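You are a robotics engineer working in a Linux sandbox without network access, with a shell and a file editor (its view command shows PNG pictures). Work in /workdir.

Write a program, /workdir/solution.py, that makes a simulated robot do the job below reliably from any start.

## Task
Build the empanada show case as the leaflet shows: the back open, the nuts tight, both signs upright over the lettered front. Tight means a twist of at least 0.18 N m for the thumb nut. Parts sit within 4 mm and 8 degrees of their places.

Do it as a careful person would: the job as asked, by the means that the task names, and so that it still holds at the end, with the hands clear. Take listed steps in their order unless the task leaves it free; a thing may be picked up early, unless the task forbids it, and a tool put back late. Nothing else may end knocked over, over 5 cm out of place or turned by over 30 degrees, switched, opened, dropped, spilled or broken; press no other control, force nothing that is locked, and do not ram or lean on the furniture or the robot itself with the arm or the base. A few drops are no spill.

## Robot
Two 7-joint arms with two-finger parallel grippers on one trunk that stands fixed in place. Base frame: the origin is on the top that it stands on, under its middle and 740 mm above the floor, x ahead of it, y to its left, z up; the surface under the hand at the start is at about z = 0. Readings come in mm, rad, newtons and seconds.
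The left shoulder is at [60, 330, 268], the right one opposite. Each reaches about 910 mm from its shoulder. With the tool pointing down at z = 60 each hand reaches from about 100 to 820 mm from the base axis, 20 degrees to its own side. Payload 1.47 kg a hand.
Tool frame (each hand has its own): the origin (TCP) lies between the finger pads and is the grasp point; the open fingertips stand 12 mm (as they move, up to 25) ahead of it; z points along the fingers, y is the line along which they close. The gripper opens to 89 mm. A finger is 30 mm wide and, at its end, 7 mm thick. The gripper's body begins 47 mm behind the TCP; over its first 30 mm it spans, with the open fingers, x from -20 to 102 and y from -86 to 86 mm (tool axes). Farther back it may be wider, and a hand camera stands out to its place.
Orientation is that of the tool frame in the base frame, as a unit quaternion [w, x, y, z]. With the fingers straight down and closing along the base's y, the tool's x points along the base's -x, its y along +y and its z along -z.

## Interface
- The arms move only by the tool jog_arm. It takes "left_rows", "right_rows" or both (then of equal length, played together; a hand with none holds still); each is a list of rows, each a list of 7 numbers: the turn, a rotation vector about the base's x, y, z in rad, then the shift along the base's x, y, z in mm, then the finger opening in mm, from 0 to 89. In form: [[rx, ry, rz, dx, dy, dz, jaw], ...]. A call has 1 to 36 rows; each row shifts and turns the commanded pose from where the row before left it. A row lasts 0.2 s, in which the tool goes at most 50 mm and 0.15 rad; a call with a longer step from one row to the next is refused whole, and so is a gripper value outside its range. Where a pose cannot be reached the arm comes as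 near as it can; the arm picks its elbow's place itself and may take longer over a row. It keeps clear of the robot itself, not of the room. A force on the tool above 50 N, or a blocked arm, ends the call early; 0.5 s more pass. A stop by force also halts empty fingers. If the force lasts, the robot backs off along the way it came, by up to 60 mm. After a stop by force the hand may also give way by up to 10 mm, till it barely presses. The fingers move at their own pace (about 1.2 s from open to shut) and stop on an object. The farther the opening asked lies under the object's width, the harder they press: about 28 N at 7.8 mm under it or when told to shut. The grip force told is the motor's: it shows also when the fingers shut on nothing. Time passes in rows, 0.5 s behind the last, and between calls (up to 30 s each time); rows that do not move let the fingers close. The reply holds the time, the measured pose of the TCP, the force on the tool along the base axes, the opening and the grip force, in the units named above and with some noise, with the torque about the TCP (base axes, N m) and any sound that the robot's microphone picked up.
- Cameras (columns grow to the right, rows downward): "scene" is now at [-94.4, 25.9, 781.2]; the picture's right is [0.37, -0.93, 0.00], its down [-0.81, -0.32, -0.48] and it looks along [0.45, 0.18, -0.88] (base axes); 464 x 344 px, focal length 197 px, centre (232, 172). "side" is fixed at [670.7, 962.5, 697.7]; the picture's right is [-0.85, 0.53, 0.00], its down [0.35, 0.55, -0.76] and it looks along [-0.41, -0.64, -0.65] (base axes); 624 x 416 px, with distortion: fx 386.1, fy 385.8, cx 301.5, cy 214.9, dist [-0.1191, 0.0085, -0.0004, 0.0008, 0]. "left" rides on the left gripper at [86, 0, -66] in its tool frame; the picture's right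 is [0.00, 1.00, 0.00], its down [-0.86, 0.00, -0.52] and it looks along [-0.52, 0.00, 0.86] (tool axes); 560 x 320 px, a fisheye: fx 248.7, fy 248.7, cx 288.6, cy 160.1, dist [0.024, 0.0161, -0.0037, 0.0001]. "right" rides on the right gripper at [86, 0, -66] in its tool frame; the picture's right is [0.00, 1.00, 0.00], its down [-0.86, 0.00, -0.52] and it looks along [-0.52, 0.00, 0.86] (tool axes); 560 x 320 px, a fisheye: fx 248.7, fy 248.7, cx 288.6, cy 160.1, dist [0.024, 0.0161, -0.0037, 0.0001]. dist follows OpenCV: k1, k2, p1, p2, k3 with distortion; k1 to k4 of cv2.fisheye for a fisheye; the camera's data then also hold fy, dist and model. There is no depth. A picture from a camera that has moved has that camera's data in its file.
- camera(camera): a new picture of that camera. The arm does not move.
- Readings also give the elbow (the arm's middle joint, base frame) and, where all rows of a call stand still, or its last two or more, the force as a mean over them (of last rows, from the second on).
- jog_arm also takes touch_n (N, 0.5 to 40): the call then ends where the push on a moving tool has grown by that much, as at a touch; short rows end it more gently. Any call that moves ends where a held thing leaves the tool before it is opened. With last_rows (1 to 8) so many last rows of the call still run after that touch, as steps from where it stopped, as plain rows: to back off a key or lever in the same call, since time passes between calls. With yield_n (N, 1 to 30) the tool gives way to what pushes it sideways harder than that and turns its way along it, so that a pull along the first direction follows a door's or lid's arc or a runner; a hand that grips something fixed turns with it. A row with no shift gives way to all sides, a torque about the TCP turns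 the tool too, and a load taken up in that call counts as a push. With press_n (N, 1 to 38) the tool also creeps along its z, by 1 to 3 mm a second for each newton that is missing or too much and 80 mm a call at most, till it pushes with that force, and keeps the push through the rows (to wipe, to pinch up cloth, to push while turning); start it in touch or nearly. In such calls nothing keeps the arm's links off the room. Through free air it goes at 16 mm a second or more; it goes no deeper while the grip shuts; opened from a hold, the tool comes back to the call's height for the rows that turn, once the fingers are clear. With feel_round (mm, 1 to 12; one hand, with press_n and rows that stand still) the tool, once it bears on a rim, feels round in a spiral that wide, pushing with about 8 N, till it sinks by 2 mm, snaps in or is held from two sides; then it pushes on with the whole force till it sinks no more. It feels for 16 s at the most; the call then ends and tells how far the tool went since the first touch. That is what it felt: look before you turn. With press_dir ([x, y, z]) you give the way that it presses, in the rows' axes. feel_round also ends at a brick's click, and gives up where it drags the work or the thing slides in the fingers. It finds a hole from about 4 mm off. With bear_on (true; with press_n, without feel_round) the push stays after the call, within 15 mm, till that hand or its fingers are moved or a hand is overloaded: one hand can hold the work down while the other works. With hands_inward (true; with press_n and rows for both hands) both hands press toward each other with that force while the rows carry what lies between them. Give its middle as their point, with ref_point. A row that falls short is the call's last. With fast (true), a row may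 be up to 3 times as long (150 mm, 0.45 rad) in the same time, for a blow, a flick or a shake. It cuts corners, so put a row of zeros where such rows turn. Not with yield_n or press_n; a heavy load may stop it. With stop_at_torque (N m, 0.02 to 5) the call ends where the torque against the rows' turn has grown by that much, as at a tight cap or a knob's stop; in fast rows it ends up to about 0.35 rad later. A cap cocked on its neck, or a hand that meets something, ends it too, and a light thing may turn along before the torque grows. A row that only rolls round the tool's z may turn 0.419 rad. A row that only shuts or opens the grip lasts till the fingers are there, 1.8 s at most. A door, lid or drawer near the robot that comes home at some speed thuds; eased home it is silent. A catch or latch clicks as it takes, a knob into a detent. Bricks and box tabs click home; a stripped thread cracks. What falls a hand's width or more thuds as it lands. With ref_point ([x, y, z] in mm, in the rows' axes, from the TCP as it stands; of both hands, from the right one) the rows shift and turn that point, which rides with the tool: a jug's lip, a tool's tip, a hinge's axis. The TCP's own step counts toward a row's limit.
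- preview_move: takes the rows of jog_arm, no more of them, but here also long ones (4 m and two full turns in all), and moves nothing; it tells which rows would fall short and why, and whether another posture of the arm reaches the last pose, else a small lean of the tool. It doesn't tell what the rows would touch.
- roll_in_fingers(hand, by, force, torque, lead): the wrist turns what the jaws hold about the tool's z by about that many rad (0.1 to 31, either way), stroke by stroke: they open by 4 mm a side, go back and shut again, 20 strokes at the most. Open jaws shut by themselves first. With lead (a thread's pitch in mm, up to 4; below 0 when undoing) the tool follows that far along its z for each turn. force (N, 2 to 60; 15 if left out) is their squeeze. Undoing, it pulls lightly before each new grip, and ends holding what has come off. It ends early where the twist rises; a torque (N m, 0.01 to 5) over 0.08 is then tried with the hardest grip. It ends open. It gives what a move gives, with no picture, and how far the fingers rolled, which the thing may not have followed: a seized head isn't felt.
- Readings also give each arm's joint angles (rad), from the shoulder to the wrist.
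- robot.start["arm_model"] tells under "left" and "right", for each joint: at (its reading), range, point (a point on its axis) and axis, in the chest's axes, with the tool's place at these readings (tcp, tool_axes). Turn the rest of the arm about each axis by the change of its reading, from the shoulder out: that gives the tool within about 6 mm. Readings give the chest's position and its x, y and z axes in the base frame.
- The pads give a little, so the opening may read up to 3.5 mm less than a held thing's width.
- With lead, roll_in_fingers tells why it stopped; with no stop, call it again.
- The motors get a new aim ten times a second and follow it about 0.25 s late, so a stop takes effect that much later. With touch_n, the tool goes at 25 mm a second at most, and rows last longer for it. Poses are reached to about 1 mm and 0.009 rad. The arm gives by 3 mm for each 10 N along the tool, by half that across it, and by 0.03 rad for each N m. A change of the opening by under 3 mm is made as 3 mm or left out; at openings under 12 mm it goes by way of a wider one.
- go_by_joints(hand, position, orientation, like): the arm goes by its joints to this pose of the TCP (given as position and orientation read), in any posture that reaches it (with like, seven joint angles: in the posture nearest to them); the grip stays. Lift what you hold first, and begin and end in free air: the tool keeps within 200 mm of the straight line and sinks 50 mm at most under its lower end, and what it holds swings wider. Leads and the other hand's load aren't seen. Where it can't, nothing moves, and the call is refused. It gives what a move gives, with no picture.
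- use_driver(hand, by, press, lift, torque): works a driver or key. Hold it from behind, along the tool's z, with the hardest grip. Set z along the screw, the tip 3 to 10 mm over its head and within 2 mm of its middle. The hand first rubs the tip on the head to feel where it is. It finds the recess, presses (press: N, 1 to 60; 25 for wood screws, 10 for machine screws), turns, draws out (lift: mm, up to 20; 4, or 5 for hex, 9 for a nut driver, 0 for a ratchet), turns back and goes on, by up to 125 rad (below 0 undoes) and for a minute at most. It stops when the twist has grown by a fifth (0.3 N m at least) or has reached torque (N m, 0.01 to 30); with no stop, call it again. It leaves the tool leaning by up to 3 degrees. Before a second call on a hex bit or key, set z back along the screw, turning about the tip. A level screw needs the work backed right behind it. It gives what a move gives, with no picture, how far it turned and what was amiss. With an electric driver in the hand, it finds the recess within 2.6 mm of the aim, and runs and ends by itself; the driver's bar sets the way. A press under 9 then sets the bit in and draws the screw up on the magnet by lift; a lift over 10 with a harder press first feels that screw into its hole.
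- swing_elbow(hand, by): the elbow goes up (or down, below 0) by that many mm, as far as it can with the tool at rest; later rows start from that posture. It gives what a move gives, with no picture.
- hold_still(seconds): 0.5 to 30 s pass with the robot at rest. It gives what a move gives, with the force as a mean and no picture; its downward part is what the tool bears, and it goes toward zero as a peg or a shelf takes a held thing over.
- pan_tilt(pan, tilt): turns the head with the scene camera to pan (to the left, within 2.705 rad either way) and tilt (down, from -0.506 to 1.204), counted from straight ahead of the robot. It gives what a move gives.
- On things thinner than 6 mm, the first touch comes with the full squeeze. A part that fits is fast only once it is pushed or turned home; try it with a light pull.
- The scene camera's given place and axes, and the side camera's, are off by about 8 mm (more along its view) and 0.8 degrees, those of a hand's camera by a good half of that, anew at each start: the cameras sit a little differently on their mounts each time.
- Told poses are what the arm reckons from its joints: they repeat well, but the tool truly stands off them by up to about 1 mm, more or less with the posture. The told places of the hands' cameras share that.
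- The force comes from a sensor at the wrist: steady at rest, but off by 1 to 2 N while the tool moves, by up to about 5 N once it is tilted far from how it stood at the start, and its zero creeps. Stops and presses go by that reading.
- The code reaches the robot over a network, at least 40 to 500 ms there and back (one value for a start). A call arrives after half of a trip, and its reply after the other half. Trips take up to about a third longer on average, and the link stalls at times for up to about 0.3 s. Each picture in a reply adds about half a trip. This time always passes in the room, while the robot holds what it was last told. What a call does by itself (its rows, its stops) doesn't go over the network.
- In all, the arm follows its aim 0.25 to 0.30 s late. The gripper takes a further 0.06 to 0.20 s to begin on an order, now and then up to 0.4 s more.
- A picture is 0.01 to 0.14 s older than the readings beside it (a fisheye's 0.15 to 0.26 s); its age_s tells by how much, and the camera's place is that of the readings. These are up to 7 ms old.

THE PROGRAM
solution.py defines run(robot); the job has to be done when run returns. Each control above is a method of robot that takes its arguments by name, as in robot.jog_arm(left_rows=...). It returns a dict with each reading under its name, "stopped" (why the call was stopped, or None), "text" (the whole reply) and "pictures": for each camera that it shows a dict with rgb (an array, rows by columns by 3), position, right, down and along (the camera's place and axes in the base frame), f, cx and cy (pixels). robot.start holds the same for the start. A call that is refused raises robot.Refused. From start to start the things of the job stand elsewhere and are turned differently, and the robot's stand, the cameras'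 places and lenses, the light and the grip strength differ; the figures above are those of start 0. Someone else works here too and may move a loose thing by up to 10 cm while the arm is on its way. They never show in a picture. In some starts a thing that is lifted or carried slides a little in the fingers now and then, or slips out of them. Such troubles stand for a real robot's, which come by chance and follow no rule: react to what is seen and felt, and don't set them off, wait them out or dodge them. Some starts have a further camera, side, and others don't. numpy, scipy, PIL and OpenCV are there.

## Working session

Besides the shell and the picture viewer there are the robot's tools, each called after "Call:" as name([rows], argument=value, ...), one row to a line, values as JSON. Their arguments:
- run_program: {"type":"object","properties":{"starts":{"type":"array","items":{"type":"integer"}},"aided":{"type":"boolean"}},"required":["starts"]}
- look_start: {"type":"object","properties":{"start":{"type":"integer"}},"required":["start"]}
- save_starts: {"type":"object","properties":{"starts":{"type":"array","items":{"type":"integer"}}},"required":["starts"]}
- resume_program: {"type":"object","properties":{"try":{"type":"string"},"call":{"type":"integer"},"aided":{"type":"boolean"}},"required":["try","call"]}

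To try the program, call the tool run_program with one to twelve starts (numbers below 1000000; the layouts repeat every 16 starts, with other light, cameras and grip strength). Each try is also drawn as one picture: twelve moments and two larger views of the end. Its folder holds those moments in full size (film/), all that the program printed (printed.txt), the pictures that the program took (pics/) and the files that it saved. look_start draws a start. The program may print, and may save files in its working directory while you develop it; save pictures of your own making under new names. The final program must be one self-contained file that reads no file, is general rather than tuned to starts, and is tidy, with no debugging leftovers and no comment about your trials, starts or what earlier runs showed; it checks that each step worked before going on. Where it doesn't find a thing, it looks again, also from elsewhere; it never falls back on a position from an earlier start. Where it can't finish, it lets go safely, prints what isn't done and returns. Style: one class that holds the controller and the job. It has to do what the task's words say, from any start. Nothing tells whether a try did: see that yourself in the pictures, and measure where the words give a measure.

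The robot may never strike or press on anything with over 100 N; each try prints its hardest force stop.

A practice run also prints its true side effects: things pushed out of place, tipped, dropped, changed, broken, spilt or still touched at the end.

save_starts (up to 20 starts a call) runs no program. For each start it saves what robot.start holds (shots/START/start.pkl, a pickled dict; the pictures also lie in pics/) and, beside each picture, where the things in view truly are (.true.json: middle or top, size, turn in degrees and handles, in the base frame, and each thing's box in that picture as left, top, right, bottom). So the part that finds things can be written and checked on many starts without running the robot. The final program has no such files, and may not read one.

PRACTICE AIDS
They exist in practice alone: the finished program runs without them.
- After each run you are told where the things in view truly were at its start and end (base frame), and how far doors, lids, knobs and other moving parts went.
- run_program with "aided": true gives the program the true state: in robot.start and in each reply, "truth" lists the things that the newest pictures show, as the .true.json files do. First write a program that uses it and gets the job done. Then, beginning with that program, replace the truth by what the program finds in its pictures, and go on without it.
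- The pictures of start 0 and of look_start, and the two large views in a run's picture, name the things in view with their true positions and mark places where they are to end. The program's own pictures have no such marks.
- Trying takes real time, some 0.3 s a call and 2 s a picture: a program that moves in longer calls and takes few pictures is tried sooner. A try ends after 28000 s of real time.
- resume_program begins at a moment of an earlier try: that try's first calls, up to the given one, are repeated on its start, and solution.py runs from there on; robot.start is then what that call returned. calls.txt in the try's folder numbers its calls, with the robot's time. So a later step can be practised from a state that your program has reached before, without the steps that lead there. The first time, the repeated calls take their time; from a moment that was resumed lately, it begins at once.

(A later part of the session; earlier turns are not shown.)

Call:
run_program(starts=[167,173,169,174,176,161,163,165,171,164,166,168], aided=true)

```text
start 167: the program ran to its end; ended at 363 s after 188 calls; force stops 0; side effects: none; picture: runs/041_start167/film.png
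truly, at the start (base frame, mm): show case base middle [392.0, 220.0, 84.0], turned -80.0 degrees; tea light middle [326.0, -6.0, 8.0], turned -98.0 degrees; tea light middle [420.0, 23.0, 8.0], turned -78.0 degrees; warming tray middle [425.0, -137.0, 10.0], turned -80.0 degrees; slotted post middle [128.0, -20.0, 68.0], turned -93.0 degrees; slotted post middle [125.0, -80.0, 68.0], turned -93.0 degrees; slotted post middle [121.0, -140.0, 68.0], turned -93.0 degrees; slotted post middle [118.0, -200.0, 68.0], turned -93.0 degrees; long pane middle [216.0, 520.0, 67.0], turned -81.0 degrees; short pane middle [179.0, 468.0, 67.0], turned -81.0 degrees; short pane middle [120.0, 550.0, 67.0], turned -81.0 degrees; show case roof middle [471.0, 535.0, 17.0], turned -73.0 degrees; black flavour sign middle [196.0, 71.0, 30.0], turned -87.0 degrees; yellow flavour sign middle [244.0, 74.0, 30.0], turned -87.0 degrees; thumb nut middle [175.0, 358.0, 7.0], turned -86.0 degrees; thumb nut middle [313.0, 387.0, 7.0], turned -122.0 degrees
truly, at the end (base frame, mm): show case base middle [392.0, 220.0, 84.0], turned -80.0 degrees; tea light middle [326.0, -6.0, 8.0], turned -98.0 degrees; tea light middle [420.0, 23.0, 8.0], turned -78.0 degrees; warming tray middle [425.0, -137.0, 10.0], turned -80.0 degrees; slotted post middle [349.0, 109.0, 87.0], turned -81.0 degrees; slotted post middle [471.0, 131.0, 87.0], turned -80.0 degrees; slotted post middle [435.0, 330.0, 87.0], turned 10.0 degrees; slotted post middle [314.0, 310.0, 87.0], turned -80.0 degrees; long pane middle [216.0, 520.0, 67.0], turned -81.0 degrees; short pane middle [179.0, 468.0, 67.0], turned -81.0 degrees; short pane middle [120.0, 550.0, 67.0], turned -81.0 degrees; show case roof middle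 [471.0, 535.0, 17.0], turned -73.0 degrees; black flavour sign middle [196.0, 71.0, 30.0], turned -87.0 degrees; yellow flavour sign middle [244.0, 74.0, 30.0], turned -87.0 degrees; thumb nut middle [175.0, 358.0, 7.0], turned -86.0 degrees; thumb nut middle [313.0, 387.0, 7.0], turned -122.0 degrees
post: the arm could not reach
built 4
end 362.6 ['post']

start 173: the program ran to its end; ended at 279 s after 148 calls; force stops 0; side effects: none; picture: runs/041_start173/film.png
truly, at the start (base frame, mm): show case base middle [369.0, 212.0, 84.0], turned -98.0 degrees; tea light middle [266.0, 29.0, 8.0], turned -97.0 degrees; tea light middle [440.0, 36.0, 8.0], turned -90.0 degrees; warming tray middle [369.0, -135.0, 10.0], turned -97.0 degrees; slotted post middle [221.0, -75.0, 68.0], turned -85.0 degrees; slotted post middle [226.0, -135.0, 68.0], turned -85.0 degrees; slotted post middle [231.0, -195.0, 68.0], turned -85.0 degrees; slotted post middle [237.0, -255.0, 68.0], turned -85.0 degrees; long pane middle [285.0, 581.0, 67.0], turned -88.0 degrees; short pane middle [242.0, 535.0, 67.0], turned -88.0 degrees; short pane middle [194.0, 624.0, 67.0], turned -88.0 degrees; show case roof middle [444.0, 514.0, 17.0], turned -75.0 degrees; black flavour sign middle [140.0, 100.0, 30.0], turned -79.0 degrees; yellow flavour sign middle [187.0, 110.0, 30.0], turned -79.0 degrees; thumb nut middle [147.0, 373.0, 7.0], turned -71.0 degrees; thumb nut middle [205.0, 336.0, 7.0], turned -68.0 degrees
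truly, at the end (base frame, mm): show case base middle [369.0, 212.0, 84.0], turned -98.0 degrees; tea light middle [266.0, 29.0, 8.0], turned -97.0 degrees; tea light middle [440.0, 36.0, 8.0], turned -90.0 degrees; warming tray middle [369.0, -135.0, 10.0], turned -97.0 degrees; slotted post middle [294.0, 120.0, 87.0], turned -98.0 degrees; slotted post middle [416.0, 103.0, 87.0], turned -98.0 degrees; slotted post middle [444.0, 303.0, 87.0], turned -98.0 degrees; slotted post middle [321.0, 320.0, 87.0], turned -8.0 degrees; long pane middle [285.0, 581.0, 67.0], turned -88.0 degrees; short pane middle [242.0, 535.0, 67.0], turned -88.0 degrees; short pane middle [194.0, 624.0, 67.0], turned -88.0 degrees; show case roof middle [444.0, 514.0, 17.0], turned -75.0 degrees; black flavour sign middle [140.0, 100.0, 30.0], turned -79.0 degrees; yellow flavour sign middle [187.0, 110.0, 30.0], turned -79.0 degrees; thumb nut middle [147.0, 373.0, 7.0], turned -71.0 degrees; thumb nut middle [205.0, 336.0, 7.0], turned -68.0 degrees
built 4
end 278.4 ['post']

start 169: the program ran to its end; ended at 283 s after 183 calls; force stops 0; side effects: none; picture: runs/041_start169/film.png
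truly, at the start (base frame, mm): show case base middle [399.0, 226.0, 84.0], turned -100.0 degrees; tea light middle [288.0, 12.0, 8.0], turned -91.0 degrees; tea light middle [471.0, 15.0, 8.0], turned -75.0 degrees; warming tray middle [416.0, -127.0, 10.0], turned -59.0 degrees; slotted post middle [176.0, -55.0, 68.0], turned -78.0 degrees; slotted post middle [188.0, -114.0, 68.0], turned -78.0 degrees; slotted post middle [200.0, -173.0, 68.0], turned -78.0 degrees; slotted post middle [212.0, -231.0, 68.0], turned -78.0 degrees; long pane middle [234.0, 547.0, 67.0], turned -65.0 degrees; short pane middle [212.0, 487.0, 67.0], turned -65.0 degrees; short pane middle [133.0, 551.0, 67.0], turned -65.0 degrees; show case roof middle [443.0, 542.0, 17.0], turned -96.0 degrees; black flavour sign middle [184.0, 102.0, 30.0], turned -85.0 degrees; yellow flavour sign middle [232.0, 106.0, 30.0], turned -85.0 degrees; thumb nut middle [258.0, 307.0, 7.0], turned -60.0 degrees; thumb nut middle [128.0, 250.0, 7.0], turned -74.0 degrees
truly, at the end (base frame, mm): show case base middle [399.0, 227.0, 84.0], turned -99.0 degrees; tea light middle [288.0, 12.0, 8.0], turned -91.0 degrees; tea light middle [471.0, 15.0, 8.0], turned -75.0 degrees; warming tray middle [416.0, -127.0, 10.0], turned -59.0 degrees; slotted post middle [321.0, 137.0, 87.0], turned -9.0 degrees; slotted post middle [443.0, 117.0, 87.0], turned -99.0 degrees; slotted post middle [476.0, 317.0, 87.0], turned 80.0 degrees; slotted post middle [355.0, 337.0, 87.0], turned -10.0 degrees; long pane middle [234.0, 547.0, 67.0], turned -65.0 degrees; short pane middle [212.0, 487.0, 67.0], turned -65.0 degrees; short pane middle [133.0, 551.0, 67.0], turned -65.0 degrees; show case roof middle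 [443.0, 542.0, 17.0], turned -96.0 degrees; black flavour sign middle [184.0, 102.0, 30.0], turned -85.0 degrees; yellow flavour sign middle [232.0, 106.0, 30.0], turned -85.0 degrees; thumb nut middle [258.0, 307.0, 7.0], turned -60.0 degrees; thumb nut middle [128.0, 250.0, 7.0], turned -74.0 degrees
built 4
end 283.2 ['post']

start 174: the program ran to its end; ended at 286 s after 140 calls; force stops 0; side effects: none; picture: runs/041_start174/film.png
truly, at the start (base frame, mm): show case base middle [396.0, 210.0, 84.0], turned -91.0 degrees; tea light middle [287.0, 32.0, 8.0], turned -79.0 degrees; tea light middle [347.0, 27.0, 8.0], turned -97.0 degrees; warming tray middle [377.0, -118.0, 10.0], turned -97.0 degrees; slotted post middle [173.0, -43.0, 68.0], turned -77.0 degrees; slotted post middle [187.0, -101.0, 68.0], turned -77.0 degrees; slotted post middle [200.0, -160.0, 68.0], turned -77.0 degrees; slotted post middle [214.0, -218.0, 68.0], turned -77.0 degrees; long pane middle [227.0, 537.0, 67.0], turned -88.0 degrees; short pane middle [183.0, 491.0, 67.0], turned -88.0 degrees; short pane middle [135.0, 579.0, 67.0], turned -88.0 degrees; show case roof middle [450.0, 537.0, 17.0], turned -65.0 degrees; black flavour sign middle [173.0, 83.0, 30.0], turned -99.0 degrees; yellow flavour sign middle [221.0, 76.0, 30.0], turned -99.0 degrees; thumb nut middle [133.0, 265.0, 7.0], turned -51.0 degrees; thumb nut middle [257.0, 369.0, 7.0], turned -104.0 degrees
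truly, at the end (base frame, mm): show case base middle [396.0, 210.0, 84.0], turned -91.0 degrees; tea light middle [287.0, 32.0, 8.0], turned -79.0 degrees; tea light middle [347.0, 27.0, 8.0], turned -97.0 degrees; warming tray middle [377.0, -118.0, 10.0], turned -97.0 degrees; slotted post middle [173.0, -43.0, 68.0], turned -77.0 degrees; slotted post middle [187.0, -101.0, 68.0], turned -77.0 degrees; slotted post middle [200.0, -160.0, 68.0], turned -77.0 degrees; slotted post middle [214.0, -218.0, 68.0], turned -77.0 degrees; long pane middle [226.0, 535.0, 67.0], turned 91.0 degrees; short pane middle [183.0, 490.0, 67.0], turned -88.0 degrees; short pane middle [132.0, 579.0, 67.0], turned -88.0 degrees; show case roof middle [450.0, 537.0, 17.0], turned -65.0 degrees; black flavour sign middle [173.0, 83.0, 30.0], turned -99.0 degrees; yellow flavour sign middle [221.0, 76.0, 30.0], turned -99.0 degrees; thumb nut middle [133.0, 265.0, 7.0], turned -51.0 degrees; thumb nut middle [257.0, 369.0, 7.0], turned -104.0 degrees
OK long pane
built 0
end 285.7 []

start 176: the program ran to its end; ended at 390 s after 170 calls; force stops 0; side effects: none; picture: runs/041_start176/film.png
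truly, at the start (base frame, mm): show case base middle [400.0, 195.0, 84.0], turned -93.0 degrees; tea light middle [331.0, 29.0, 8.0], turned -100.0 degrees; tea light middle [449.0, 29.0, 8.0], turned -87.0 degrees; warming tray middle [391.0, -110.0, 10.0], turned -112.0 degrees; slotted post middle [130.0, -38.0, 68.0], turned -79.0 degrees; slotted post middle [141.0, -97.0, 68.0], turned -79.0 degrees; slotted post middle [152.0, -156.0, 68.0], turned -79.0 degrees; slotted post middle [164.0, -215.0, 68.0], turned -79.0 degrees; long pane middle [208.0, 504.0, 67.0], turned -121.0 degrees; short pane middle [146.0, 488.0, 67.0], turned -121.0 degrees; short pane middle [154.0, 589.0, 67.0], turned -121.0 degrees; show case roof middle [456.0, 511.0, 17.0], turned -103.0 degrees; black flavour sign middle [189.0, 78.0, 30.0], turned -63.0 degrees; yellow flavour sign middle [232.0, 100.0, 30.0], turned -63.0 degrees; thumb nut middle [102.0, 246.0, 7.0], turned -112.0 degrees; thumb nut middle [252.0, 221.0, 7.0], turned -89.0 degrees
truly, at the end (base frame, mm): show case base middle [400.0, 195.0, 84.0], turned -93.0 degrees; tea light middle [331.0, 29.0, 8.0], turned -100.0 degrees; tea light middle [449.0, 29.0, 8.0], turned -87.0 degrees; warming tray middle [391.0, -110.0, 10.0], turned -112.0 degrees; slotted post middle [130.0, -38.0, 68.0], turned -79.0 degrees; slotted post middle [141.0, -97.0, 68.0], turned -79.0 degrees; slotted post middle [152.0, -156.0, 68.0], turned -79.0 degrees; slotted post middle [164.0, -215.0, 68.0], turned -79.0 degrees; long pane middle [214.0, 505.0, 67.0], turned -121.0 degrees; short pane middle [153.0, 490.0, 67.0], turned -121.0 degrees; short pane middle [160.0, 591.0, 67.0], turned -121.0 degrees; show case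 roof middle [456.0, 511.0, 17.0], turned -103.0 degrees; black flavour sign middle [189.0, 78.0, 30.0], turned -63.0 degrees; yellow flavour sign middle [232.0, 100.0, 30.0], turned -63.0 degrees; thumb nut middle [102.0, 246.0, 7.0], turned -112.0 degrees; thumb nut middle [252.0, 221.0, 7.0], turned -89.0 degrees
OK long pane
built 0
end 390.2 []

start 161: the program ran to its end; ended at 608 s after 295 calls; force stops 0; side effects: sc nut2 is still touched; picture: runs/041_start161/film.png
truly, at the start (base frame, mm): show case base middle [408.0, 194.0, 84.0], turned -88.0 degrees; tea light middle [199.0, 137.0, 8.0], turned -112.0 degrees; tea light middle [381.0, 16.0, 8.0], turned -93.0 degrees; warming tray middle [361.0, -121.0, 10.0], turned -92.0 degrees; slotted post middle [89.0, 91.0, 68.0], turned -90.0 degrees; slotted post middle [89.0, 31.0, 68.0], turned -90.0 degrees; slotted post middle [89.0, -29.0, 68.0], turned -90.0 degrees; slotted post middle [89.0, -89.0, 68.0], turned -90.0 degrees; long pane middle [233.0, 557.0, 67.0], turned -69.0 degrees; short pane middle [207.0, 499.0, 67.0], turned -69.0 degrees; short pane middle [133.0, 566.0, 67.0], turned -69.0 degrees; show case roof middle [448.0, 516.0, 17.0], turned -124.0 degrees; black flavour sign middle [192.0, 32.0, 30.0], turned -113.0 degrees; yellow flavour sign middle [237.0, 13.0, 30.0], turned -113.0 degrees; thumb nut middle [205.0, 353.0, 7.0], turned -90.0 degrees; thumb nut middle [160.0, 291.0, 7.0], turned -99.0 degrees
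truly, at the end (base frame, mm): show case base middle [408.0, 194.0, 84.0], turned -88.0 degrees; tea light middle [199.0, 137.0, 8.0], turned -112.0 degrees; tea light middle [381.0, 16.0, 8.0], turned -93.0 degrees; warming tray middle [361.0, -121.0, 10.0], turned -92.0 degrees; slotted post middle [89.0, 91.0, 68.0], turned -90.0 degrees; slotted post middle [89.0, 31.0, 68.0], turned -90.0 degrees; slotted post middle [89.0, -29.0, 68.0], turned -90.0 degrees; slotted post middle [89.0, -89.0, 68.0], turned -90.0 degrees; long pane middle [233.0, 557.0, 67.0], turned -69.0 degrees; short pane middle [207.0, 499.0, 67.0], turned -69.0 degrees; short pane middle [133.0, 566.0, 67.0], turned -69.0 degrees; show case roof middle [448.0, 516.0, 17.0], turned -124.0 degrees; black flavour sign middle [192.0, 32.0, 30.0], turned -113.0 degrees; yellow flavour sign middle [237.0, 13.0, 30.0], turned -113.0 degrees; thumb nut middle [205.0, 353.0, 7.0], turned -90.0 degrees; thumb nut middle [160.0, 291.0, 7.0], turned -99.0 degrees
nut: the nut lay too awkwardly to be taken at once
nut: the arm could not reach
nut: the arm could not reach
nut: the arm could not reach
nut: the arm could not reach
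nut: the arm could not reach
nut: the arm could not reach
nut: the arm could not reach
Traceback (most recent call last):
  File "solution.py", line 1973, in job
    s.persist('nut', back, 'nut'); print('OK nut')
    ~~~~~~~~~^^^^^^^^^^^^^^^^^^^^
  File "solution.py", line 1725, in persist
    raise Trouble(f'the {kind} is not in place')
<run_path>.Trouble: the nut is not in place

built 0
end 607.9 []

start 163: the program ran to its end; ended at 96 s after 49 calls; force stops 0; side effects: none; picture: runs/041_start163/film.png
truly, at the start (base frame, mm): show case base middle [374.0, 226.0, 84.0], turned -81.0 degrees; tea light middle [297.0, 13.0, 8.0], turned -105.0 degrees; tea light middle [426.0, 59.0, 8.0], turned -94.0 degrees; warming tray middle [394.0, -77.0, 10.0], turned -86.0 degrees; slotted post middle [217.0, -14.0, 68.0], turned -88.0 degrees; slotted post middle [219.0, -74.0, 68.0], turned -88.0 degrees; slotted post middle [220.0, -134.0, 68.0], turned -88.0 degrees; slotted post middle [222.0, -194.0, 68.0], turned -88.0 degrees; long pane middle [220.0, 528.0, 67.0], turned -99.0 degrees; short pane middle [169.0, 490.0, 67.0], turned -99.0 degrees; short pane middle [139.0, 587.0, 67.0], turned -99.0 degrees; show case roof middle [424.0, 509.0, 17.0], turned -105.0 degrees; black flavour sign middle [130.0, 95.0, 30.0], turned -67.0 degrees; yellow flavour sign middle [174.0, 114.0, 30.0], turned -67.0 degrees; thumb nut middle [135.0, 270.0, 7.0], turned -103.0 degrees; thumb nut middle [156.0, 322.0, 7.0], turned -100.0 degrees
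truly, at the end (base frame, mm): show case base middle [374.0, 226.0, 84.0], turned -81.0 degrees; tea light middle [297.0, 13.0, 8.0], turned -105.0 degrees; tea light middle [426.0, 59.0, 8.0], turned -94.0 degrees; warming tray middle [394.0, -77.0, 10.0], turned -86.0 degrees; slotted post middle [217.0, -14.0, 68.0], turned -88.0 degrees; slotted post middle [219.0, -74.0, 68.0], turned -88.0 degrees; slotted post middle [220.0, -134.0, 68.0], turned -88.0 degrees; slotted post middle [222.0, -194.0, 68.0], turned -88.0 degrees; long pane middle [220.0, 528.0, 67.0], turned -99.0 degrees; short pane middle [169.0, 490.0, 67.0], turned -99.0 degrees; short pane middle [139.0, 587.0, 67.0], turned -99.0 degrees; show case roof middle [424.0, 509.0, 17.0], turned -105.0 degrees; black flavour sign middle [130.0, 95.0, 30.0], turned -67.0 degrees; yellow flavour sign middle [174.0, 114.0, 30.0], turned -67.0 degrees; thumb nut middle [135.0, 270.0, 7.0], turned -103.0 degrees; thumb nut middle [156.0, 322.0, 7.0], turned -100.0 degrees
Traceback (most recent call last):
  File "solution.py", line 1250, in take
    self.track_loose(thing, close)
    ~~~~~~~~~~~~~~~~^^^^^^^^^^^^^^
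  File "solution.py", line 1171, in track_loose
    raise Trouble(f'the {kind} is not where it was')
<run_path>.Trouble: the nut is not where it was

built 0
end 96.4 []

start 165: the program ran to its end; ended at 569 s after 304 calls; force stops 0; side effects: none; picture: runs/041_start165/film.png
truly, at the start (base frame, mm): show case base middle [413.0, 204.0, 84.0], turned -93.0 degrees; tea light middle [310.0, -16.0, 8.0], turned -100.0 degrees; tea light middle [425.0, 9.0, 8.0], turned -87.0 degrees; warming tray middle [421.0, -125.0, 10.0], turned -89.0 degrees; slotted post middle [221.0, -33.0, 68.0], turned -106.0 degrees; slotted post middle [204.0, -90.0, 68.0], turned -106.0 degrees; slotted post middle [188.0, -148.0, 68.0], turned -106.0 degrees; slotted post middle [171.0, -205.0, 68.0], turned -106.0 degrees; long pane middle [251.0, 569.0, 67.0], turned -70.0 degrees; short pane middle [224.0, 512.0, 67.0], turned -70.0 degrees; short pane middle [151.0, 581.0, 67.0], turned -70.0 degrees; show case roof middle [449.0, 522.0, 17.0], turned -70.0 degrees; black flavour sign middle [165.0, 70.0, 30.0], turned -105.0 degrees; yellow flavour sign middle [212.0, 57.0, 30.0], turned -105.0 degrees; thumb nut middle [194.0, 358.0, 7.0], turned -111.0 degrees; thumb nut middle [279.0, 335.0, 7.0], turned -103.0 degrees
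truly, at the end (base frame, mm): show case base middle [413.0, 204.0, 84.0], turned -93.0 degrees; tea light middle [310.0, -16.0, 8.0], turned -100.0 degrees; tea light middle [425.0, 9.0, 8.0], turned -87.0 degrees; warming tray middle [421.0, -125.0, 10.0], turned -89.0 degrees; slotted post middle [221.0, -33.0, 68.0], turned -106.0 degrees; slotted post middle [204.0, -90.0, 68.0], turned -106.0 degrees; slotted post middle [188.0, -148.0, 68.0], turned -106.0 degrees; slotted post middle [171.0, -205.0, 68.0], turned -106.0 degrees; long pane middle [251.0, 569.0, 67.0], turned -70.0 degrees; short pane middle [224.0, 512.0, 67.0], turned -70.0 degrees; short pane middle [151.0, 581.0, 67.0], turned -70.0 degrees; show case roof middle [449.0, 522.0, 17.0], turned -70.0 degrees; black flavour sign middle [165.0, 70.0, 30.0], turned -105.0 degrees; yellow flavour sign middle [212.0, 57.0, 30.0], turned -105.0 degrees; thumb nut middle [194.0, 358.0, 7.0], turned -111.0 degrees; thumb nut middle [241.0, 147.0, 7.0], turned 77.0 degrees
nut: the nut lay too awkwardly to be taken at once
nut: the nut left the fingers
OK nut
built 0
end 568.3 []

start 171: the program ran to its end; ended at 646 s after 343 calls; force stops 0; side effects: none; picture: runs/041_start171/film.png
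truly, at the start (base frame, mm): show case base middle [357.0, 229.0, 84.0], turned -88.0 degrees; tea light middle [271.0, 41.0, 8.0], turned -80.0 degrees; tea light middle [355.0, 36.0, 8.0], turned -94.0 degrees; warming tray middle [342.0, -82.0, 10.0], turned -102.0 degrees; slotted post middle [210.0, -76.0, 68.0], turned -125.0 degrees; slotted post middle [176.0, -125.0, 68.0], turned -125.0 degrees; slotted post middle [142.0, -175.0, 68.0], turned -125.0 degrees; slotted post middle [108.0, -224.0, 68.0], turned -125.0 degrees; long pane middle [200.0, 525.0, 67.0], turned -99.0 degrees; short pane middle [149.0, 487.0, 67.0], turned -99.0 degrees; short pane middle [118.0, 582.0, 67.0], turned -99.0 degrees; show case roof middle [458.0, 507.0, 17.0], turned -93.0 degrees; black flavour sign middle [141.0, 75.0, 30.0], turned -128.0 degrees; yellow flavour sign middle [179.0, 45.0, 30.0], turned -128.0 degrees; thumb nut middle [61.0, 245.0, 7.0], turned -99.0 degrees; thumb nut middle [197.0, 300.0, 7.0], turned -88.0 degrees
truly, at the end (base frame, mm): show case base middle [357.0, 229.0, 84.0], turned -88.0 degrees; tea light middle [271.0, 41.0, 8.0], turned -80.0 degrees; tea light middle [355.0, 36.0, 8.0], turned -94.0 degrees; warming tray middle [342.0, -82.0, 10.0], turned -102.0 degrees; slotted post middle [210.0, -76.0, 68.0], turned -125.0 degrees; slotted post middle [176.0, -125.0, 68.0], turned -125.0 degrees; slotted post middle [142.0, -175.0, 68.0], turned -125.0 degrees; slotted post middle [108.0, -224.0, 68.0], turned -125.0 degrees; long pane middle [200.0, 525.0, 67.0], turned -99.0 degrees; short pane middle [149.0, 487.0, 67.0], turned -99.0 degrees; short pane middle [118.0, 582.0, 67.0], turned -99.0 degrees; show case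 roof middle [458.0, 507.0, 17.0], turned -93.0 degrees; black flavour sign middle [141.0, 75.0, 30.0], turned -128.0 degrees; yellow flavour sign middle [179.0, 45.0, 30.0], turned -128.0 degrees; thumb nut middle [61.0, 245.0, 7.0], turned -99.0 degrees; thumb nut middle [197.0, 300.0, 7.0], turned -88.0 degrees
nut: the nut lay too awkwardly to be taken at once
OK nut
built 0
end 646.1 []

start 164: the program ran to its end; ended at 104 s after 51 calls; force stops 0; side effects: none; picture: runs/041_start164/film.png
truly, at the start (base frame, mm): show case base middle [388.0, 212.0, 84.0], turned -80.0 degrees; tea light middle [274.0, 28.0, 8.0], turned -95.0 degrees; tea light middle [468.0, 32.0, 8.0], turned -98.0 degrees; warming tray middle [364.0, -116.0, 10.0], turned -96.0 degrees; slotted post middle [195.0, -62.0, 68.0], turned -75.0 degrees; slotted post middle [210.0, -120.0, 68.0], turned -75.0 degrees; slotted post middle [225.0, -178.0, 68.0], turned -75.0 degrees; slotted post middle [240.0, -236.0, 68.0], turned -75.0 degrees; long pane middle [195.0, 554.0, 67.0], turned -64.0 degrees; short pane middle [174.0, 494.0, 67.0], turned -64.0 degrees; short pane middle [94.0, 554.0, 67.0], turned -64.0 degrees; show case roof middle [501.0, 510.0, 17.0], turned -119.0 degrees; black flavour sign middle [134.0, 104.0, 30.0], turned -79.0 degrees; yellow flavour sign middle [181.0, 113.0, 30.0], turned -79.0 degrees; thumb nut middle [237.0, 314.0, 7.0], turned -78.0 degrees; thumb nut middle [181.0, 366.0, 7.0], turned -85.0 degrees
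truly, at the end (base frame, mm): show case base middle [388.0, 212.0, 84.0], turned -80.0 degrees; tea light middle [274.0, 28.0, 8.0], turned -95.0 degrees; tea light middle [468.0, 32.0, 8.0], turned -98.0 degrees; warming tray middle [364.0, -116.0, 10.0], turned -96.0 degrees; slotted post middle [195.0, -62.0, 68.0], turned -75.0 degrees; slotted post middle [210.0, -120.0, 68.0], turned -75.0 degrees; slotted post middle [225.0, -178.0, 68.0], turned -75.0 degrees; slotted post middle [240.0, -236.0, 68.0], turned -75.0 degrees; long pane middle [195.0, 554.0, 67.0], turned -64.0 degrees; short pane middle [174.0, 494.0, 67.0], turned -64.0 degrees; short pane middle [94.0, 554.0, 67.0], turned -64.0 degrees; show case roof middle [501.0, 510.0, 17.0], turned -119.0 degrees; black flavour sign middle [134.0, 104.0, 30.0], turned -79.0 degrees; yellow flavour sign middle [182.0, 114.0, 30.0], turned -78.0 degrees; thumb nut middle [237.0, 314.0, 7.0], turned -78.0 degrees; thumb nut middle [181.0, 366.0, 7.0], turned -85.0 degrees
' take', thing.kind, thing.where[:3, 3], 'slant %.0f' % slant(thing.where), thing.slot or ''); super().take(thing)
                                                                                                         ~~~~~~~~~~~~^^^^^^^
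  File "solution.py", line 1256, in take
    raise Trouble(f'the fingers met something at the {kind}')
<run_path>.Trouble: the fingers met something at the nut

built 0
end 104.2 []

start 166: the program ran to its end; ended at 96 s after 49 calls; force stops 0; side effects: none; picture: runs/041_start166/film.png
truly, at the start (base frame, mm): show case base middle [376.0, 225.0, 84.0], turned -81.0 degrees; tea light middle [317.0, 41.0, 8.0], turned -80.0 degrees; tea light middle [443.0, 31.0, 8.0], turned -82.0 degrees; warming tray middle [291.0, -137.0, 10.0], turned -97.0 degrees; slotted post middle [119.0, 19.0, 68.0], turned -93.0 degrees; slotted post middle [116.0, -41.0, 68.0], turned -93.0 degrees; slotted post middle [113.0, -101.0, 68.0], turned -93.0 degrees; slotted post middle [109.0, -161.0, 68.0], turned -93.0 degrees; long pane middle [254.0, 547.0, 67.0], turned -79.0 degrees; short pane middle [218.0, 495.0, 67.0], turned -79.0 degrees; short pane middle [157.0, 575.0, 67.0], turned -79.0 degrees; show case roof middle [423.0, 542.0, 17.0], turned -70.0 degrees; black flavour sign middle [182.0, 61.0, 30.0], turned -84.0 degrees; yellow flavour sign middle [229.0, 66.0, 30.0], turned -84.0 degrees; thumb nut middle [170.0, 375.0, 7.0], turned -75.0 degrees; thumb nut middle [221.0, 301.0, 7.0], turned -99.0 degrees
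truly, at the end (base frame, mm): show case base middle [376.0, 225.0, 84.0], turned -81.0 degrees; tea light middle [317.0, 41.0, 8.0], turned -80.0 degrees; tea light middle [443.0, 31.0, 8.0], turned -82.0 degrees; warming tray middle [291.0, -137.0, 10.0], turned -97.0 degrees; slotted post middle [119.0, 19.0, 68.0], turned -93.0 degrees; slotted post middle [116.0, -41.0, 68.0], turned -93.0 degrees; slotted post middle [113.0, -101.0, 68.0], turned -93.0 degrees; slotted post middle [109.0, -161.0, 68.0], turned -93.0 degrees; long pane middle [254.0, 547.0, 67.0], turned -79.0 degrees; short pane middle [218.0, 495.0, 67.0], turned -79.0 degrees; short pane middle [157.0, 575.0, 67.0], turned -79.0 degrees; show case roof middle [423.0, 542.0, 17.0], turned -70.0 degrees; black flavour sign middle [182.0, 61.0, 30.0], turned -84.0 degrees; yellow flavour sign middle [229.0, 66.0, 30.0], turned -84.0 degrees; thumb nut middle [170.0, 375.0, 7.0], turned -75.0 degrees; thumb nut middle [221.0, 301.0, 7.0], turned -99.0 degrees
Traceback (most recent call last):
  File "solution.py", line 1850, in go_over
    t = super().go_over(tools, opening, ignore, lift)
  File "solution.py", line 716, in go_over
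    raise OutOfReach('the arm could not reach')
<run_path>.OutOfReach: the arm could not reach

built 0
end 95.6 []

start 168: the program ran to its end; ended at 348 s after 186 calls; force stops 0; side effects: none; picture: runs/041_start168/film.png
truly, at the start (base frame, mm): show case base middle [414.0, 203.0, 84.0], turned -92.0 degrees; tea light middle [299.0, 2.0, 8.0], turned -80.0 degrees; tea light middle [398.0, 35.0, 8.0], turned -62.0 degrees; warming tray middle [385.0, -123.0, 10.0], turned -109.0 degrees; slotted post middle [123.0, -12.0, 68.0], turned -58.0 degrees; slotted post middle [154.0, -63.0, 68.0], turned -58.0 degrees; slotted post middle [186.0, -114.0, 68.0], turned -58.0 degrees; slotted post middle [218.0, -165.0, 68.0], turned -58.0 degrees; long pane middle [254.0, 542.0, 67.0], turned -97.0 degrees; short pane middle [204.0, 502.0, 67.0], turned -97.0 degrees; short pane middle [170.0, 597.0, 67.0], turned -97.0 degrees; show case roof middle [455.0, 498.0, 17.0], turned -91.0 degrees; black flavour sign middle [180.0, 91.0, 30.0], turned -83.0 degrees; yellow flavour sign middle [228.0, 97.0, 30.0], turned -83.0 degrees; thumb nut middle [267.0, 228.0, 7.0], turned -79.0 degrees; thumb nut middle [229.0, 304.0, 7.0], turned -60.0 degrees
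truly, at the end (base frame, mm): show case base middle [414.0, 203.0, 84.0], turned -92.0 degrees; tea light middle [299.0, 2.0, 8.0], turned -80.0 degrees; tea light middle [398.0, 35.0, 8.0], turned -62.0 degrees; warming tray middle [385.0, -123.0, 10.0], turned -109.0 degrees; slotted post middle [123.0, -12.0, 68.0], turned -58.0 degrees; slotted post middle [154.0, -63.0, 68.0], turned -58.0 degrees; slotted post middle [186.0, -114.0, 68.0], turned -58.0 degrees; slotted post middle [218.0, -165.0, 68.0], turned -58.0 degrees; long pane middle [254.0, 542.0, 67.0], turned -97.0 degrees; short pane middle [204.0, 502.0, 67.0], turned -97.0 degrees; short pane middle [170.0, 597.0, 67.0], turned -97.0 degrees; show case roof middle [455.0, 498.0, 17.0], turned -91.0 degrees; black flavour sign middle [180.0, 91.0, 30.0], turned -83.0 degrees; yellow flavour sign middle [228.0, 97.0, 30.0], turned -83.0 degrees; thumb nut middle [300.0, 384.0, 7.0], turned -33.0 degrees; thumb nut middle [229.0, 304.0, 7.0], turned -60.0 degrees
OK nut
Traceback (most recent call last):
  File "solution.py", line 1850, in go_over
    t = super().go_over(tools, opening, ignore, lift)
  File "solution.py", line 716, in go_over
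    raise OutOfReach('the arm could not reach')
<run_path>.OutOfReach: the arm could not reach

built 0
end 347.6 []
```

```bash
cd /workdir; ./lg runs/041_start161/log.txt | awk '$1+0>90' | grep -v " go_b\| prev" | cut -c1-250 | head -130
```

```text
 97.4 1 [410. 140.4 314.7] case[52.8 1. ] tw-59 e564 w 88.7 F [0.3 0. 0. ] T [-0.03,0.04,0.0]
 100.0 chose [260.1 165. 28.4] slant 60 twist -50 room 0 berth 69 strain 2
 101.7 fit#46 nut v11 q0.89 [262.4 153.5] d [2.3 1. ] vs truth [102.4 -137.5 -0.5] 0.0 z0 tilt 0/0
 103.8 3 [260.7 264.7 223.8] tw-72 e537 w 45.9 F [0.1 0.3 -0.1] T [-0.05,0.02,0.0]
 105.4 3 [261.9 226.5 131.5] case[-37.7 -144.4] tw-63 e557 w 45.9 F [0.4 0.2 -0.4] T [-0.06,0.04,-0.04]
 106.9 3 [262.7 193.4 54.3] case[-4.6 -144.6] tw-56 e562 w 45.9 F [0.6 0.5 -0.5] T [-0.09,0.05,-0.06]
 108.1 1 [262. 187.4 41. ] case[1.4 -145.5] tw-55 e557 w 45.9 F [0.3 0.2 -0.3] T [-0.06,0.04,-0.02]
 109.4 fit#47 nut v12 q0.77 [260.9 154.1] d [-1.5 0.6] vs truth [100.9 -136.9 -0.5] 0.0 z0 tilt 0/0
 109.4 fit#48 nut v12 q0.48 [261.2 152.6] d [-1.2 -0.9] vs truth [101.2 -138.4 -0.5] 0.0 z0 tilt 0/180
 111.1 1 [260.7 188. 41.1] case[0.7 -146.7] tw-55 e558 w 45.9 F [0.6 0.3 -0.3] T [-0.08,0.06,-0.06]
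 113.0 5 t5 [260.9 167. 28.1] case[21.7 -147.2] tw-51 e552 w 45.9 F [0.2 0.2 -0.1] T [-0.05,0.03,-0.01]
 115.4 1 [260.7 167.2 28.1] case[21.5 -147.4] tw-51 e552 w 25.7 F [0.2 0.3 -0.3] T [-0.09,0.03,-0.01]
 117.1 4 [260.9 186.2 39.5] case[2.5 -146.6] tw-54 e557 w 25.7 F [0.3 0.4 -0.8] T [-0.08,0.03,-0.03]
 119.6 8 [261. 324.9 315.1] tw-89 e544 w 25.7 F [0.4 0.7 -0.4] T [-0.07,0.04,-0.04]
 124.2 9 [235.2 336.6 314.6] tw-62 e429 w 25.7 F [0.5 0.5 -0.6] T [-0.08,0.06,-0.03]
 125.4 swin {'by': 200} [235.3 336.7 314.9] tw-62 e429 [-1.016,-1.176,0.082,2.641,0.565,1.88,-1.923] w 25.7 F [0.2 0.2 -0.2] T [-0.03,0.04,-0.01] left hand out of reach,approached as far as the arm can: row 1
 128.1 9 [209.3 345.1 315. ] tw-36 e360 w 25.7 F [0.4 -0.3 -0.7] T [0.03,0.06,0.0]
 129.3 swin {'by': 200} [209.3 345.1 315. ] tw-36 e360 [-1.25,-1.419,0.391,2.531,0.422,1.983,-1.538] w 25.7 F [0.3 -0.4 -0.8] T [0.04,0.04,0.0] left hand out of reach,approached as far as the arm can: row 1
 131.9 9 [182.1 351.1 314.5] tw-10 e446 w 25.7 F [0. -0.8 -1.1] T [0.1,0.04,-0.06]
 133.7 swin {'by': 200} [181.9 351. 314.6] tw-10 e511 [-0.339,-0.789,0.171,2.419,0.002,2.014,-0.25] w 25.7 F [0. -0.6 -1. ] T [0.05,0.04,-0.04] left hand out of reach,approached as far as the arm can: row 1
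 133.7 chose [181.4 350. 30.3] slant 30 twist -9 room 8 berth 24 strain 0
 135.4 2 [182.2 350.8 235.1] tw-10 e509 w 25.7 F [-0.1 -0.5 -1.2] T [0.05,0.03,-0.03]
 136.8 2 [181.9 350.3 155.5] tw-9 e522 w 25.7 F [-0.1 -0.5 -1.2] T [0.05,0.04,-0.03]
 138.1 2 [181.7 350.1 87.3] tw-9 e545 w 25.7 F [0. -0.9 -1.1] T [0.09,0.05,-0.05]
 139.2 1 [180.9 350.1 75.1] tw-9 e550 w 25.7 F [-0.1 -0.8 -1.2] T [0.08,0.03,-0.04]
 142.9 17 t2 [181.9 350.6 29.2] tw-10 e564 w 25.7 F [-0.1 -0.3 0.1] T [0.07,0.01,-0.04] stop 14: TOUCH
 144.5 1 [181.9 350.6 29.2] tw-10 e564 w 45.6 F [0.1 -0.6 -0.8] T [0.07,0.06,-0.04]
 145.8 2 [197. 349.9 55.5] tw-8 e561 w 45.6 F [0.1 -0.7 -0.7] T [0.07,0.05,-0.05]
 148.1 7 [276.7 350.9 315.1] tw-5 e554 w 45.6 F [0.1 -0.8 -0.9] T [0.09,0.08,-0.05]
 149.1 1 [276.9 350.9 314.7] tw-5 e555 w 45.6 F [-0.1 -0.7 -1. ] T [0.08,0.06,-0.05]
 149.1 survey nut v13
 180.2 fit#49 base v19 q0.75 [407.5 193. ] d [0.1 0.1 -0.1] vs truth [-0.5 -1. -84. ] -0.3 z0 tilt 0/0
 180.2 seek nut [159.4 348.9 0. ]
 189.5 1 [380.2 0.2 370.2] tw46 e566 w 88.7 F [0.4 -0.2 -0.1] T [0.03,0.04,0.01]
 224.3 rummage#0 nut v20+8 4s [276.7 251.3 12.1]
 224.3 rummage#1 nut v20+8 3s [163.2 348.4 16.1]
 224.3 rummage#2 nut v20+8 3s [204. 352. 20.8] [275.7 253. 21.2]
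 224.3 any#82 q0.90 [204.6 351.4 6.9] vs truth [-0.4 -1.6 -0.1] 0.0 z0 tilt 0/5
 224.3 any#80 q0.89 [204.7 351.3 6.8] vs truth [-0.3 -1.7 -0.2] 0.0 z0 tilt 0/6
 224.3 stock nut [204.7 352.3 6.5] z axis [0. 0. 1.] vs truth [-0.3 -0.7 -0.5] 0.0 z0 tilt 0/0
 224.3 stock nut [277.4 250.6 6.5] z axis [-0. 0. 1.] vs truth [117.4 -40.4 -0.5] 0.0 z0 tilt 0/0
 224.3 stock nut [164.9 348.7 14.4] z axis [-1. 0. 0.] vs truth [-40.1 -4.3 7.4] 0.0 z0 tilt 0/89
 224.3 seek nut [153.5 350. 17.5]
 236.7 1 [159.4 349. 325.2] tw154 e386 w 88.7 F [0.5 -0.2 -0.4] T [0.03,0.05,0.02]
 273.4 rummage#3 nut v28+8 6s [206. 350.2 20.6] [274.8 252.1 21.5] [161.9 348.4 16. ]
 273.4 rummage#4 nut v28+8 3s [203.7 350.5 21.3] [275.3 254.1 20.9]
 273.4 any#90 q0.89 [204.6 351.4 6.6] vs truth [-0.4 -1.6 -0.4] 0.0 z0 tilt 0/5
 273.4 any#95 q0.89 [204.6 351.5 6.6] vs truth [-0.4 -1.5 -0.4] 0.0 z0 tilt 0/5
 273.4 stock nut [204.7 352.3 6.5] z axis [0. 0. 1.] vs truth [-0.3 -0.7 -0.5] 0.0 z0 tilt 0/0
 273.4 stock nut [277.4 250.6 6.5] z axis [-0. 0. 1.] vs truth [117.4 -40.4 -0.5] 0.0 z0 tilt 0/0
 273.4 stock nut [164.5 348.8 14. ] z axis [-1. 0. 0.] vs truth [-40.5 -4.2 7. ] 0.0 z0 tilt 0/88
 273.4 rummage#5 nut v13+7 8s [160.3 290.4 11.3]
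 273.4 seek nut [160.3 290.4 11.3]
 292.1 1 [153.8 350.2 324.6] tw154 e381 w 88.7 F [0.8 -0.2 -0.3] T [0.02,0.1,0.01]
 328.8 rummage#6 nut v36+8 3s [159.7 289.9 10.8]
 328.8 rummage#7 nut v36+8 3s [203.7 351.7 21.3] [161.4 349.5 15.4] [161.7 288.3 20.8]
 328.8 any#101 q0.90 [160.2 290. 6.9] vs truth [0.2 -1. -0.1] 0.0 z0 tilt 0/5
 328.8 any#100 q0.90 [160.1 290. 6.9] vs truth [0.1 -1. -0.1] 0.0 z0 tilt 0/5
 328.8 stock nut [204.7 352.3 6.5] z axis [0. 0. 1.] vs truth [-0.3 -0.7 -0.5] 0.0 z0 tilt 0/0
 328.8 stock nut [277.4 250.6 6.5] z axis [-0. 0. 1.] vs truth [117.4 -40.4 -0.5] 0.0 z0 tilt 0/0
 328.8 stock nut [160.2 290. 6.5] z axis [-0. 0. 1.] vs truth [0.2 -1. -0.5] 0.0 z0 tilt 0/0
 328.8 stock nut [164.7 349. 13. ] z axis [-1. -0. 0.] vs truth [-40.3 -4. 6. ] 0.0 z0 tilt 0/90
 328.8 take nut [171.2 349.2 13. ] slant 90 
 345.9 11 [152.1 350.4 315.2] tw49 e376 w 88.7 F [0.9 0. -0.4] T [-0.01,0.12,0.0]
 347.1 swin {'by': 200} [152.1 350.4 315. ] tw49 e376 [-0.873,-1.374,0.157,2.585,0.185,1.988,0.295] w 88.7 F [1.1 -0.1 -0.5] T [0.01,0.15,0.01] left hand out of reach,approached as far as the arm can: row 1
 348.4 11 [151.2 350.2 314.9] tw52 e372 [-0.944,-1.388,0.171,2.585,0.201,2.004,0.291] w 88.7 F [0.7 -0.2 -0.4] T [0.02,0.09,0.0] left hand out of reach,approached as far as the arm can: row 2 (row 2: the arm would meet the robot's body; short by 1.0 
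 364.3 chose [174.6 349. 34.2] slant 30 twist -9 room 9 berth 17 strain 0
 366.1 3 [235.1 348.9 234.1] tw-6 e544 w 45.6 F [0.4 -0.7 -1.2] T [0.09,0.13,-0.05]
 367.8 3 [215.8 348.9 153.4] tw-7 e546 w 45.6 F [0.7 -0.4 -0.8] T [0.06,0.13,-0.02]
 369.1 2 [200.3 349. 85.6] tw-8 e556 w 45.6 F [0.8 -0.9 -0.7] T [0.11,0.12,-0.05]
 370.2 1 [196.7 348.5 73.3] tw-8 e558 w 45.6 F [0.6 -0.3 -0.8] T [0.04,0.12,-0.01]
 373.2 10 t5 [174.7 349. 34.2] tw-9 e563 w 45.6 F [0.7 -0.6 -1. ] T [0.07,0.14,-0.04]
 374.9 1 [174.7 349. 34.2] tw-9 e563 w 25.1 F [0.6 -0.5 -0.8] T [0.04,0.11,-0.02]
 376.1 1 [174.7 349. 34.2] tw-9 e563 w 25.1 F [0.4 -0.5 -0.8] T [0.04,0.1,-0.02]
 378.6 8 [255.5 349.1 314.2] tw-6 e549 w 25.1 F [0.5 -0.5 -1.1] T [0.05,0.09,-0.03]
 378.6 stand nut 
 389.5 7 [338.4 235.7 314.9] case[-44.7 -67.8] tw19 e566 w 25.1 F [0.7 -0.3 -1.5] T [0.02,0.15,-0.02]
 392.0 8 [347.3 63.5 314.7] case[127.7 -63.9] tw43 e557 w 25.1 F [0.6 -0.7 -1.3] T [0.08,0.11,-0.05]
 394.5 8 [250.2 -121. 314.3] tw67 e536 w 25.1 F [0.8 -0.4 -1.4] T [0.05,0.16,-0.02]
 394.5 chose [249.9 -120.8 31.2] slant 30 twist 67 room 19 berth 115 strain 0
 396.2 2 [251.1 -121.1 235.5] tw67 e533 w 25.1 F [0.7 -0.3 -1. ] T [0.03,0.11,-0.02]
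 397.4 2 [250.8 -120.6 155.2] tw67 e521 w 25.1 F [0.8 -0.6 -1.4] T [0.06,0.17,-0.03]
 398.9 2 [250.9 -120.3 87.2] tw67 e502 w 25.1 F [0.6 -0.7 -1.4] T [0.06,0.12,-0.05]
 399.9 1 [250.3 -121. 76. ] tw67 e498 w 25.1 F [0.7 -0.7 -1.2] T [0.08,0.13,-0.04]
 403.4 17 t2 [250.9 -121. 33.7] tw67 e481 w 25.1 F [0.7 -0.2 -0.5] T [0.08,0.17,-0.04] stop 13: TOUCH
 405.4 1 [250.9 -121.1 33.7] tw67 e481 w 46.5 F [0.5 -0.6 -0.8] T [0.06,0.12,-0.03]
 406.9 3 [265.9 -120.1 60. ] tw65 e488 w 46.5 F [0.5 -0.5 -1.1] T [0.05,0.13,-0.04]
 409.2 7 [345.7 -120.2 314.6] tw58 e494 w 45.9 F [0.6 -0.6 -1.5] T [0.06,0.18,-0.02]
 409.2 PRINT nut: the nut lay too awkwardly to be taken at once
 410.4 1 [345.4 -120.7 314.8] tw58 e494 w 46.5 F [0.7 -0.5 -1. ] T [0.04,0.15,-0.03]
 410.4 survey nut v44
 445.6 fit#108 base v50 q0.76 [407.4 193.1] d [-0.1 -0.1 0. ] vs truth [-0.6 -0.9 -84. ] -0.3 z0 tilt 0/0
 445.6 seek nut [240.9 -121.6 0. ]
 454.5 1 [379.9 -0.1 370.1] tw46 e566 w 88.3 F [1.2 -0.4 -0.1] T [0.05,0.16,0.01]
 487.3 rummage#8 nut v51+8 3s [237.6 -120.4 13.9]
 487.3 any#133 q0.78 [239.7 -121.4 12. ] vs truth [79.7 -412.4 5. ] 0.0 z0 tilt 0/87
 487.3 any#132 q0.78 [239.8 -121.4 12. ] vs truth [79.8 -412.4 5. ] 0.0 z0 tilt 0/88
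 487.3 stock nut [204.5 352.4 6.5] z axis [0. 0. 1.] vs truth [-0.5 -0.6 -0.5] 0.0 z0 tilt 0/0
 487.3 stock nut [277.2 251.4 6.5] z axis [-0. 0. 1.] vs truth [117.2 -39.6 -0.5] 0.0 z0 tilt 0/0
 487.3 stock nut [160.4 290.5 6.5] z axis [-0. 0. 1.] vs truth [0.4 -0.5 -0.5] 0.0 z0 tilt 0/0
 487.3 stock nut [239.7 -121.4 13. ] z axis [-1. 0. 0.] vs truth [79.7 -412.4 6. ] 0.0 z0 tilt 0/90
 487.3 take nut [246.2 -121.4 13. ] slant 90 
 497.7 chose [222. -121.3 31.5] slant 12 twist -110 room -0 berth 41 strain 0
 499.3 fit#134 nut v59 q0.92 [245.8 -121.4] d [-0.4 -0. -0.7] vs truth [79.3 -412.3 6. ] 0.0 z0 tilt 0/90
 502.0 3 [198. -120.7 228.2] tw-107 e562 w 46.5 F [0.9 -0.2 0. ] T [0.03,0.12,0.01]
 503.4 3 [207.8 -120.8 142.3] tw-109 e555 w 46.5 F [1. -0.1 -0.1] T [0.01,0.14,0.01]
 504.7 2 [214.8 -120.7 68.6] tw-110 e539 w 46.5 F [1. -0.4 -0.1] T [0.05,0.13,0.01]
 505.8 1 [216.5 -121.1 55.9] tw-110 e535 w 46.5 F [1.4 0.1 -0.3] T [-0.02,0.19,0.0]
 507.1 fit#135 nut v60 q0.77 [246.7 -121.1] d [0.9 0.4 0.2] vs truth [80.2 -412. 6. ] 0.0 z0 tilt 0/90
 508.8 1 [217.6 -120.6 55.5] tw-110 e535 w 46.5 F [1.1 -0.4 -0.2] T [0.04,0.14,0.01]
 510.7 5 t5 [222.2 -121. 31.8] tw-111 e527 w 46.5 F [1. 0. -0.1] T [0.0,0.14,0.01]
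 513.0 1 [222. -121. 31.9] tw-110 e527 w 25.1 F [0.9 -0.2 0.2] T [0.02,0.13,0.0]
 514.7 4 [217.8 -120.2 53. ] tw-110 e535 w 25.1 F [1.2 -0.2 -0.5] T [0.03,0.18,0.01]
 517.0 7 [184.4 -119.4 314.4] tw-106 e564 w 25.1 F [1.4 -0.1 -0.3] T [0.03,0.2,0.0]
 517.0 stand nut 
 526.6 7 [197.6 -110.8 314.4] tw-108 e561 w 25.1 F [1.1 -0.5 -1. ] T [0.06,0.18,0.0]
 528.9 7 [209.5 -101.2 315.1] tw-109 e547 w 25.1 F [0.8 -0.8 -1.3] T [0.08,0.18,-0.07]
 531.2 7 [222.1 -91.2 315.1] tw-111 e518 w 25.1 F [0.9 -1.2 -1.6] T [0.08,0.2,-0.14]
 531.2 chose [222.3 -91.2 31.7] slant 61 twist -111 room 1 berth 122 strain 0
 532.9 2 [221.6 -91.6 236.1] tw-111 e508 w 25.1 F [1.2 -0.8 -1.7] T [0.06,0.24,-0.09]
 534.2 2 [222.5 -91.5 156.2] tw-111 e486 w 25.1 F [0.9 -1.2 -1.6] T [0.08,0.21,-0.14]
 535.3 swin {'by': 200} [222.3 -91.3 156.5] tw-111 e487 [0.979,0.571,-0.188,1.688,0.77,1.775,-2.578] w 25.1 F [1. -0.9 -1.7] T [0.05,0.24,-0.1] left hand out of reach,approached as far as the arm can: row 1
 536.6 2 [222.1 -91.5 88.8] tw-111 e461 w 25.1 F [1.2 -0.7 -1.8] T [0.04,0.26,-0.07]
 537.8 swin {'by': 200} [221.8 -91.2 88.7] tw-111 e461 [0.963,0.689,-0.157,1.696,0.771,1.67,-2.655] w 25.1 F [1. -0.8 -1.8] T [0.05,0.24,-0.09] left hand out of reach,approached as far as the arm can: row 1
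 539.0 1 [221.9 -90.9 76.1] tw-111 e455 w 25.1 F [0.9 -1.1 -1.6] T [0.07,0.21,-0.13]
 542.8 17 t2 [222.1 -91.1 28.5] tw-111 e430 w 25.1 F [0.9 -1. -1.7] T [0.07,0.23,-0.11] stop 15: TOUCH
 544.5 1 [222.2 -91.3 28.8] tw-111 e430 w 45.9 F [1. -0.9 -1.4] T [0.07,0.25,-0.11]
 545.8 2 [248. -91.5 43.1] tw-114 e426 w 45.9 F [0.9 -1.1 -1.5] T [0.07,0.24,-0.13]
 548.4 8 [376.4 -90.6 292.1] tw-127 e341 [0.604,1.147,-0.002,0.346,0.864,2.426,-2.093] w 45.9 F [1.1 -1. -1.5] T [0.07,0.24,-0.13] left hand out of reach,approached as far as the arm can: row 8 (row 8: the arm is stretched; short by 26.0 mm and 0.0 r
 549.6 1 [376.1 -90.6 293.3] tw-127 e342 [0.602,1.143,0.002,0.351,0.864,2.424,-2.091] w 45.9 F [1. -1.1 -1.3] T [0.08,0.23,-0.13] left hand out of reach,approached as far as the arm can: row 1 (row 1: the arm is stretched; short by 25.0 mm and 0.0 ra
```

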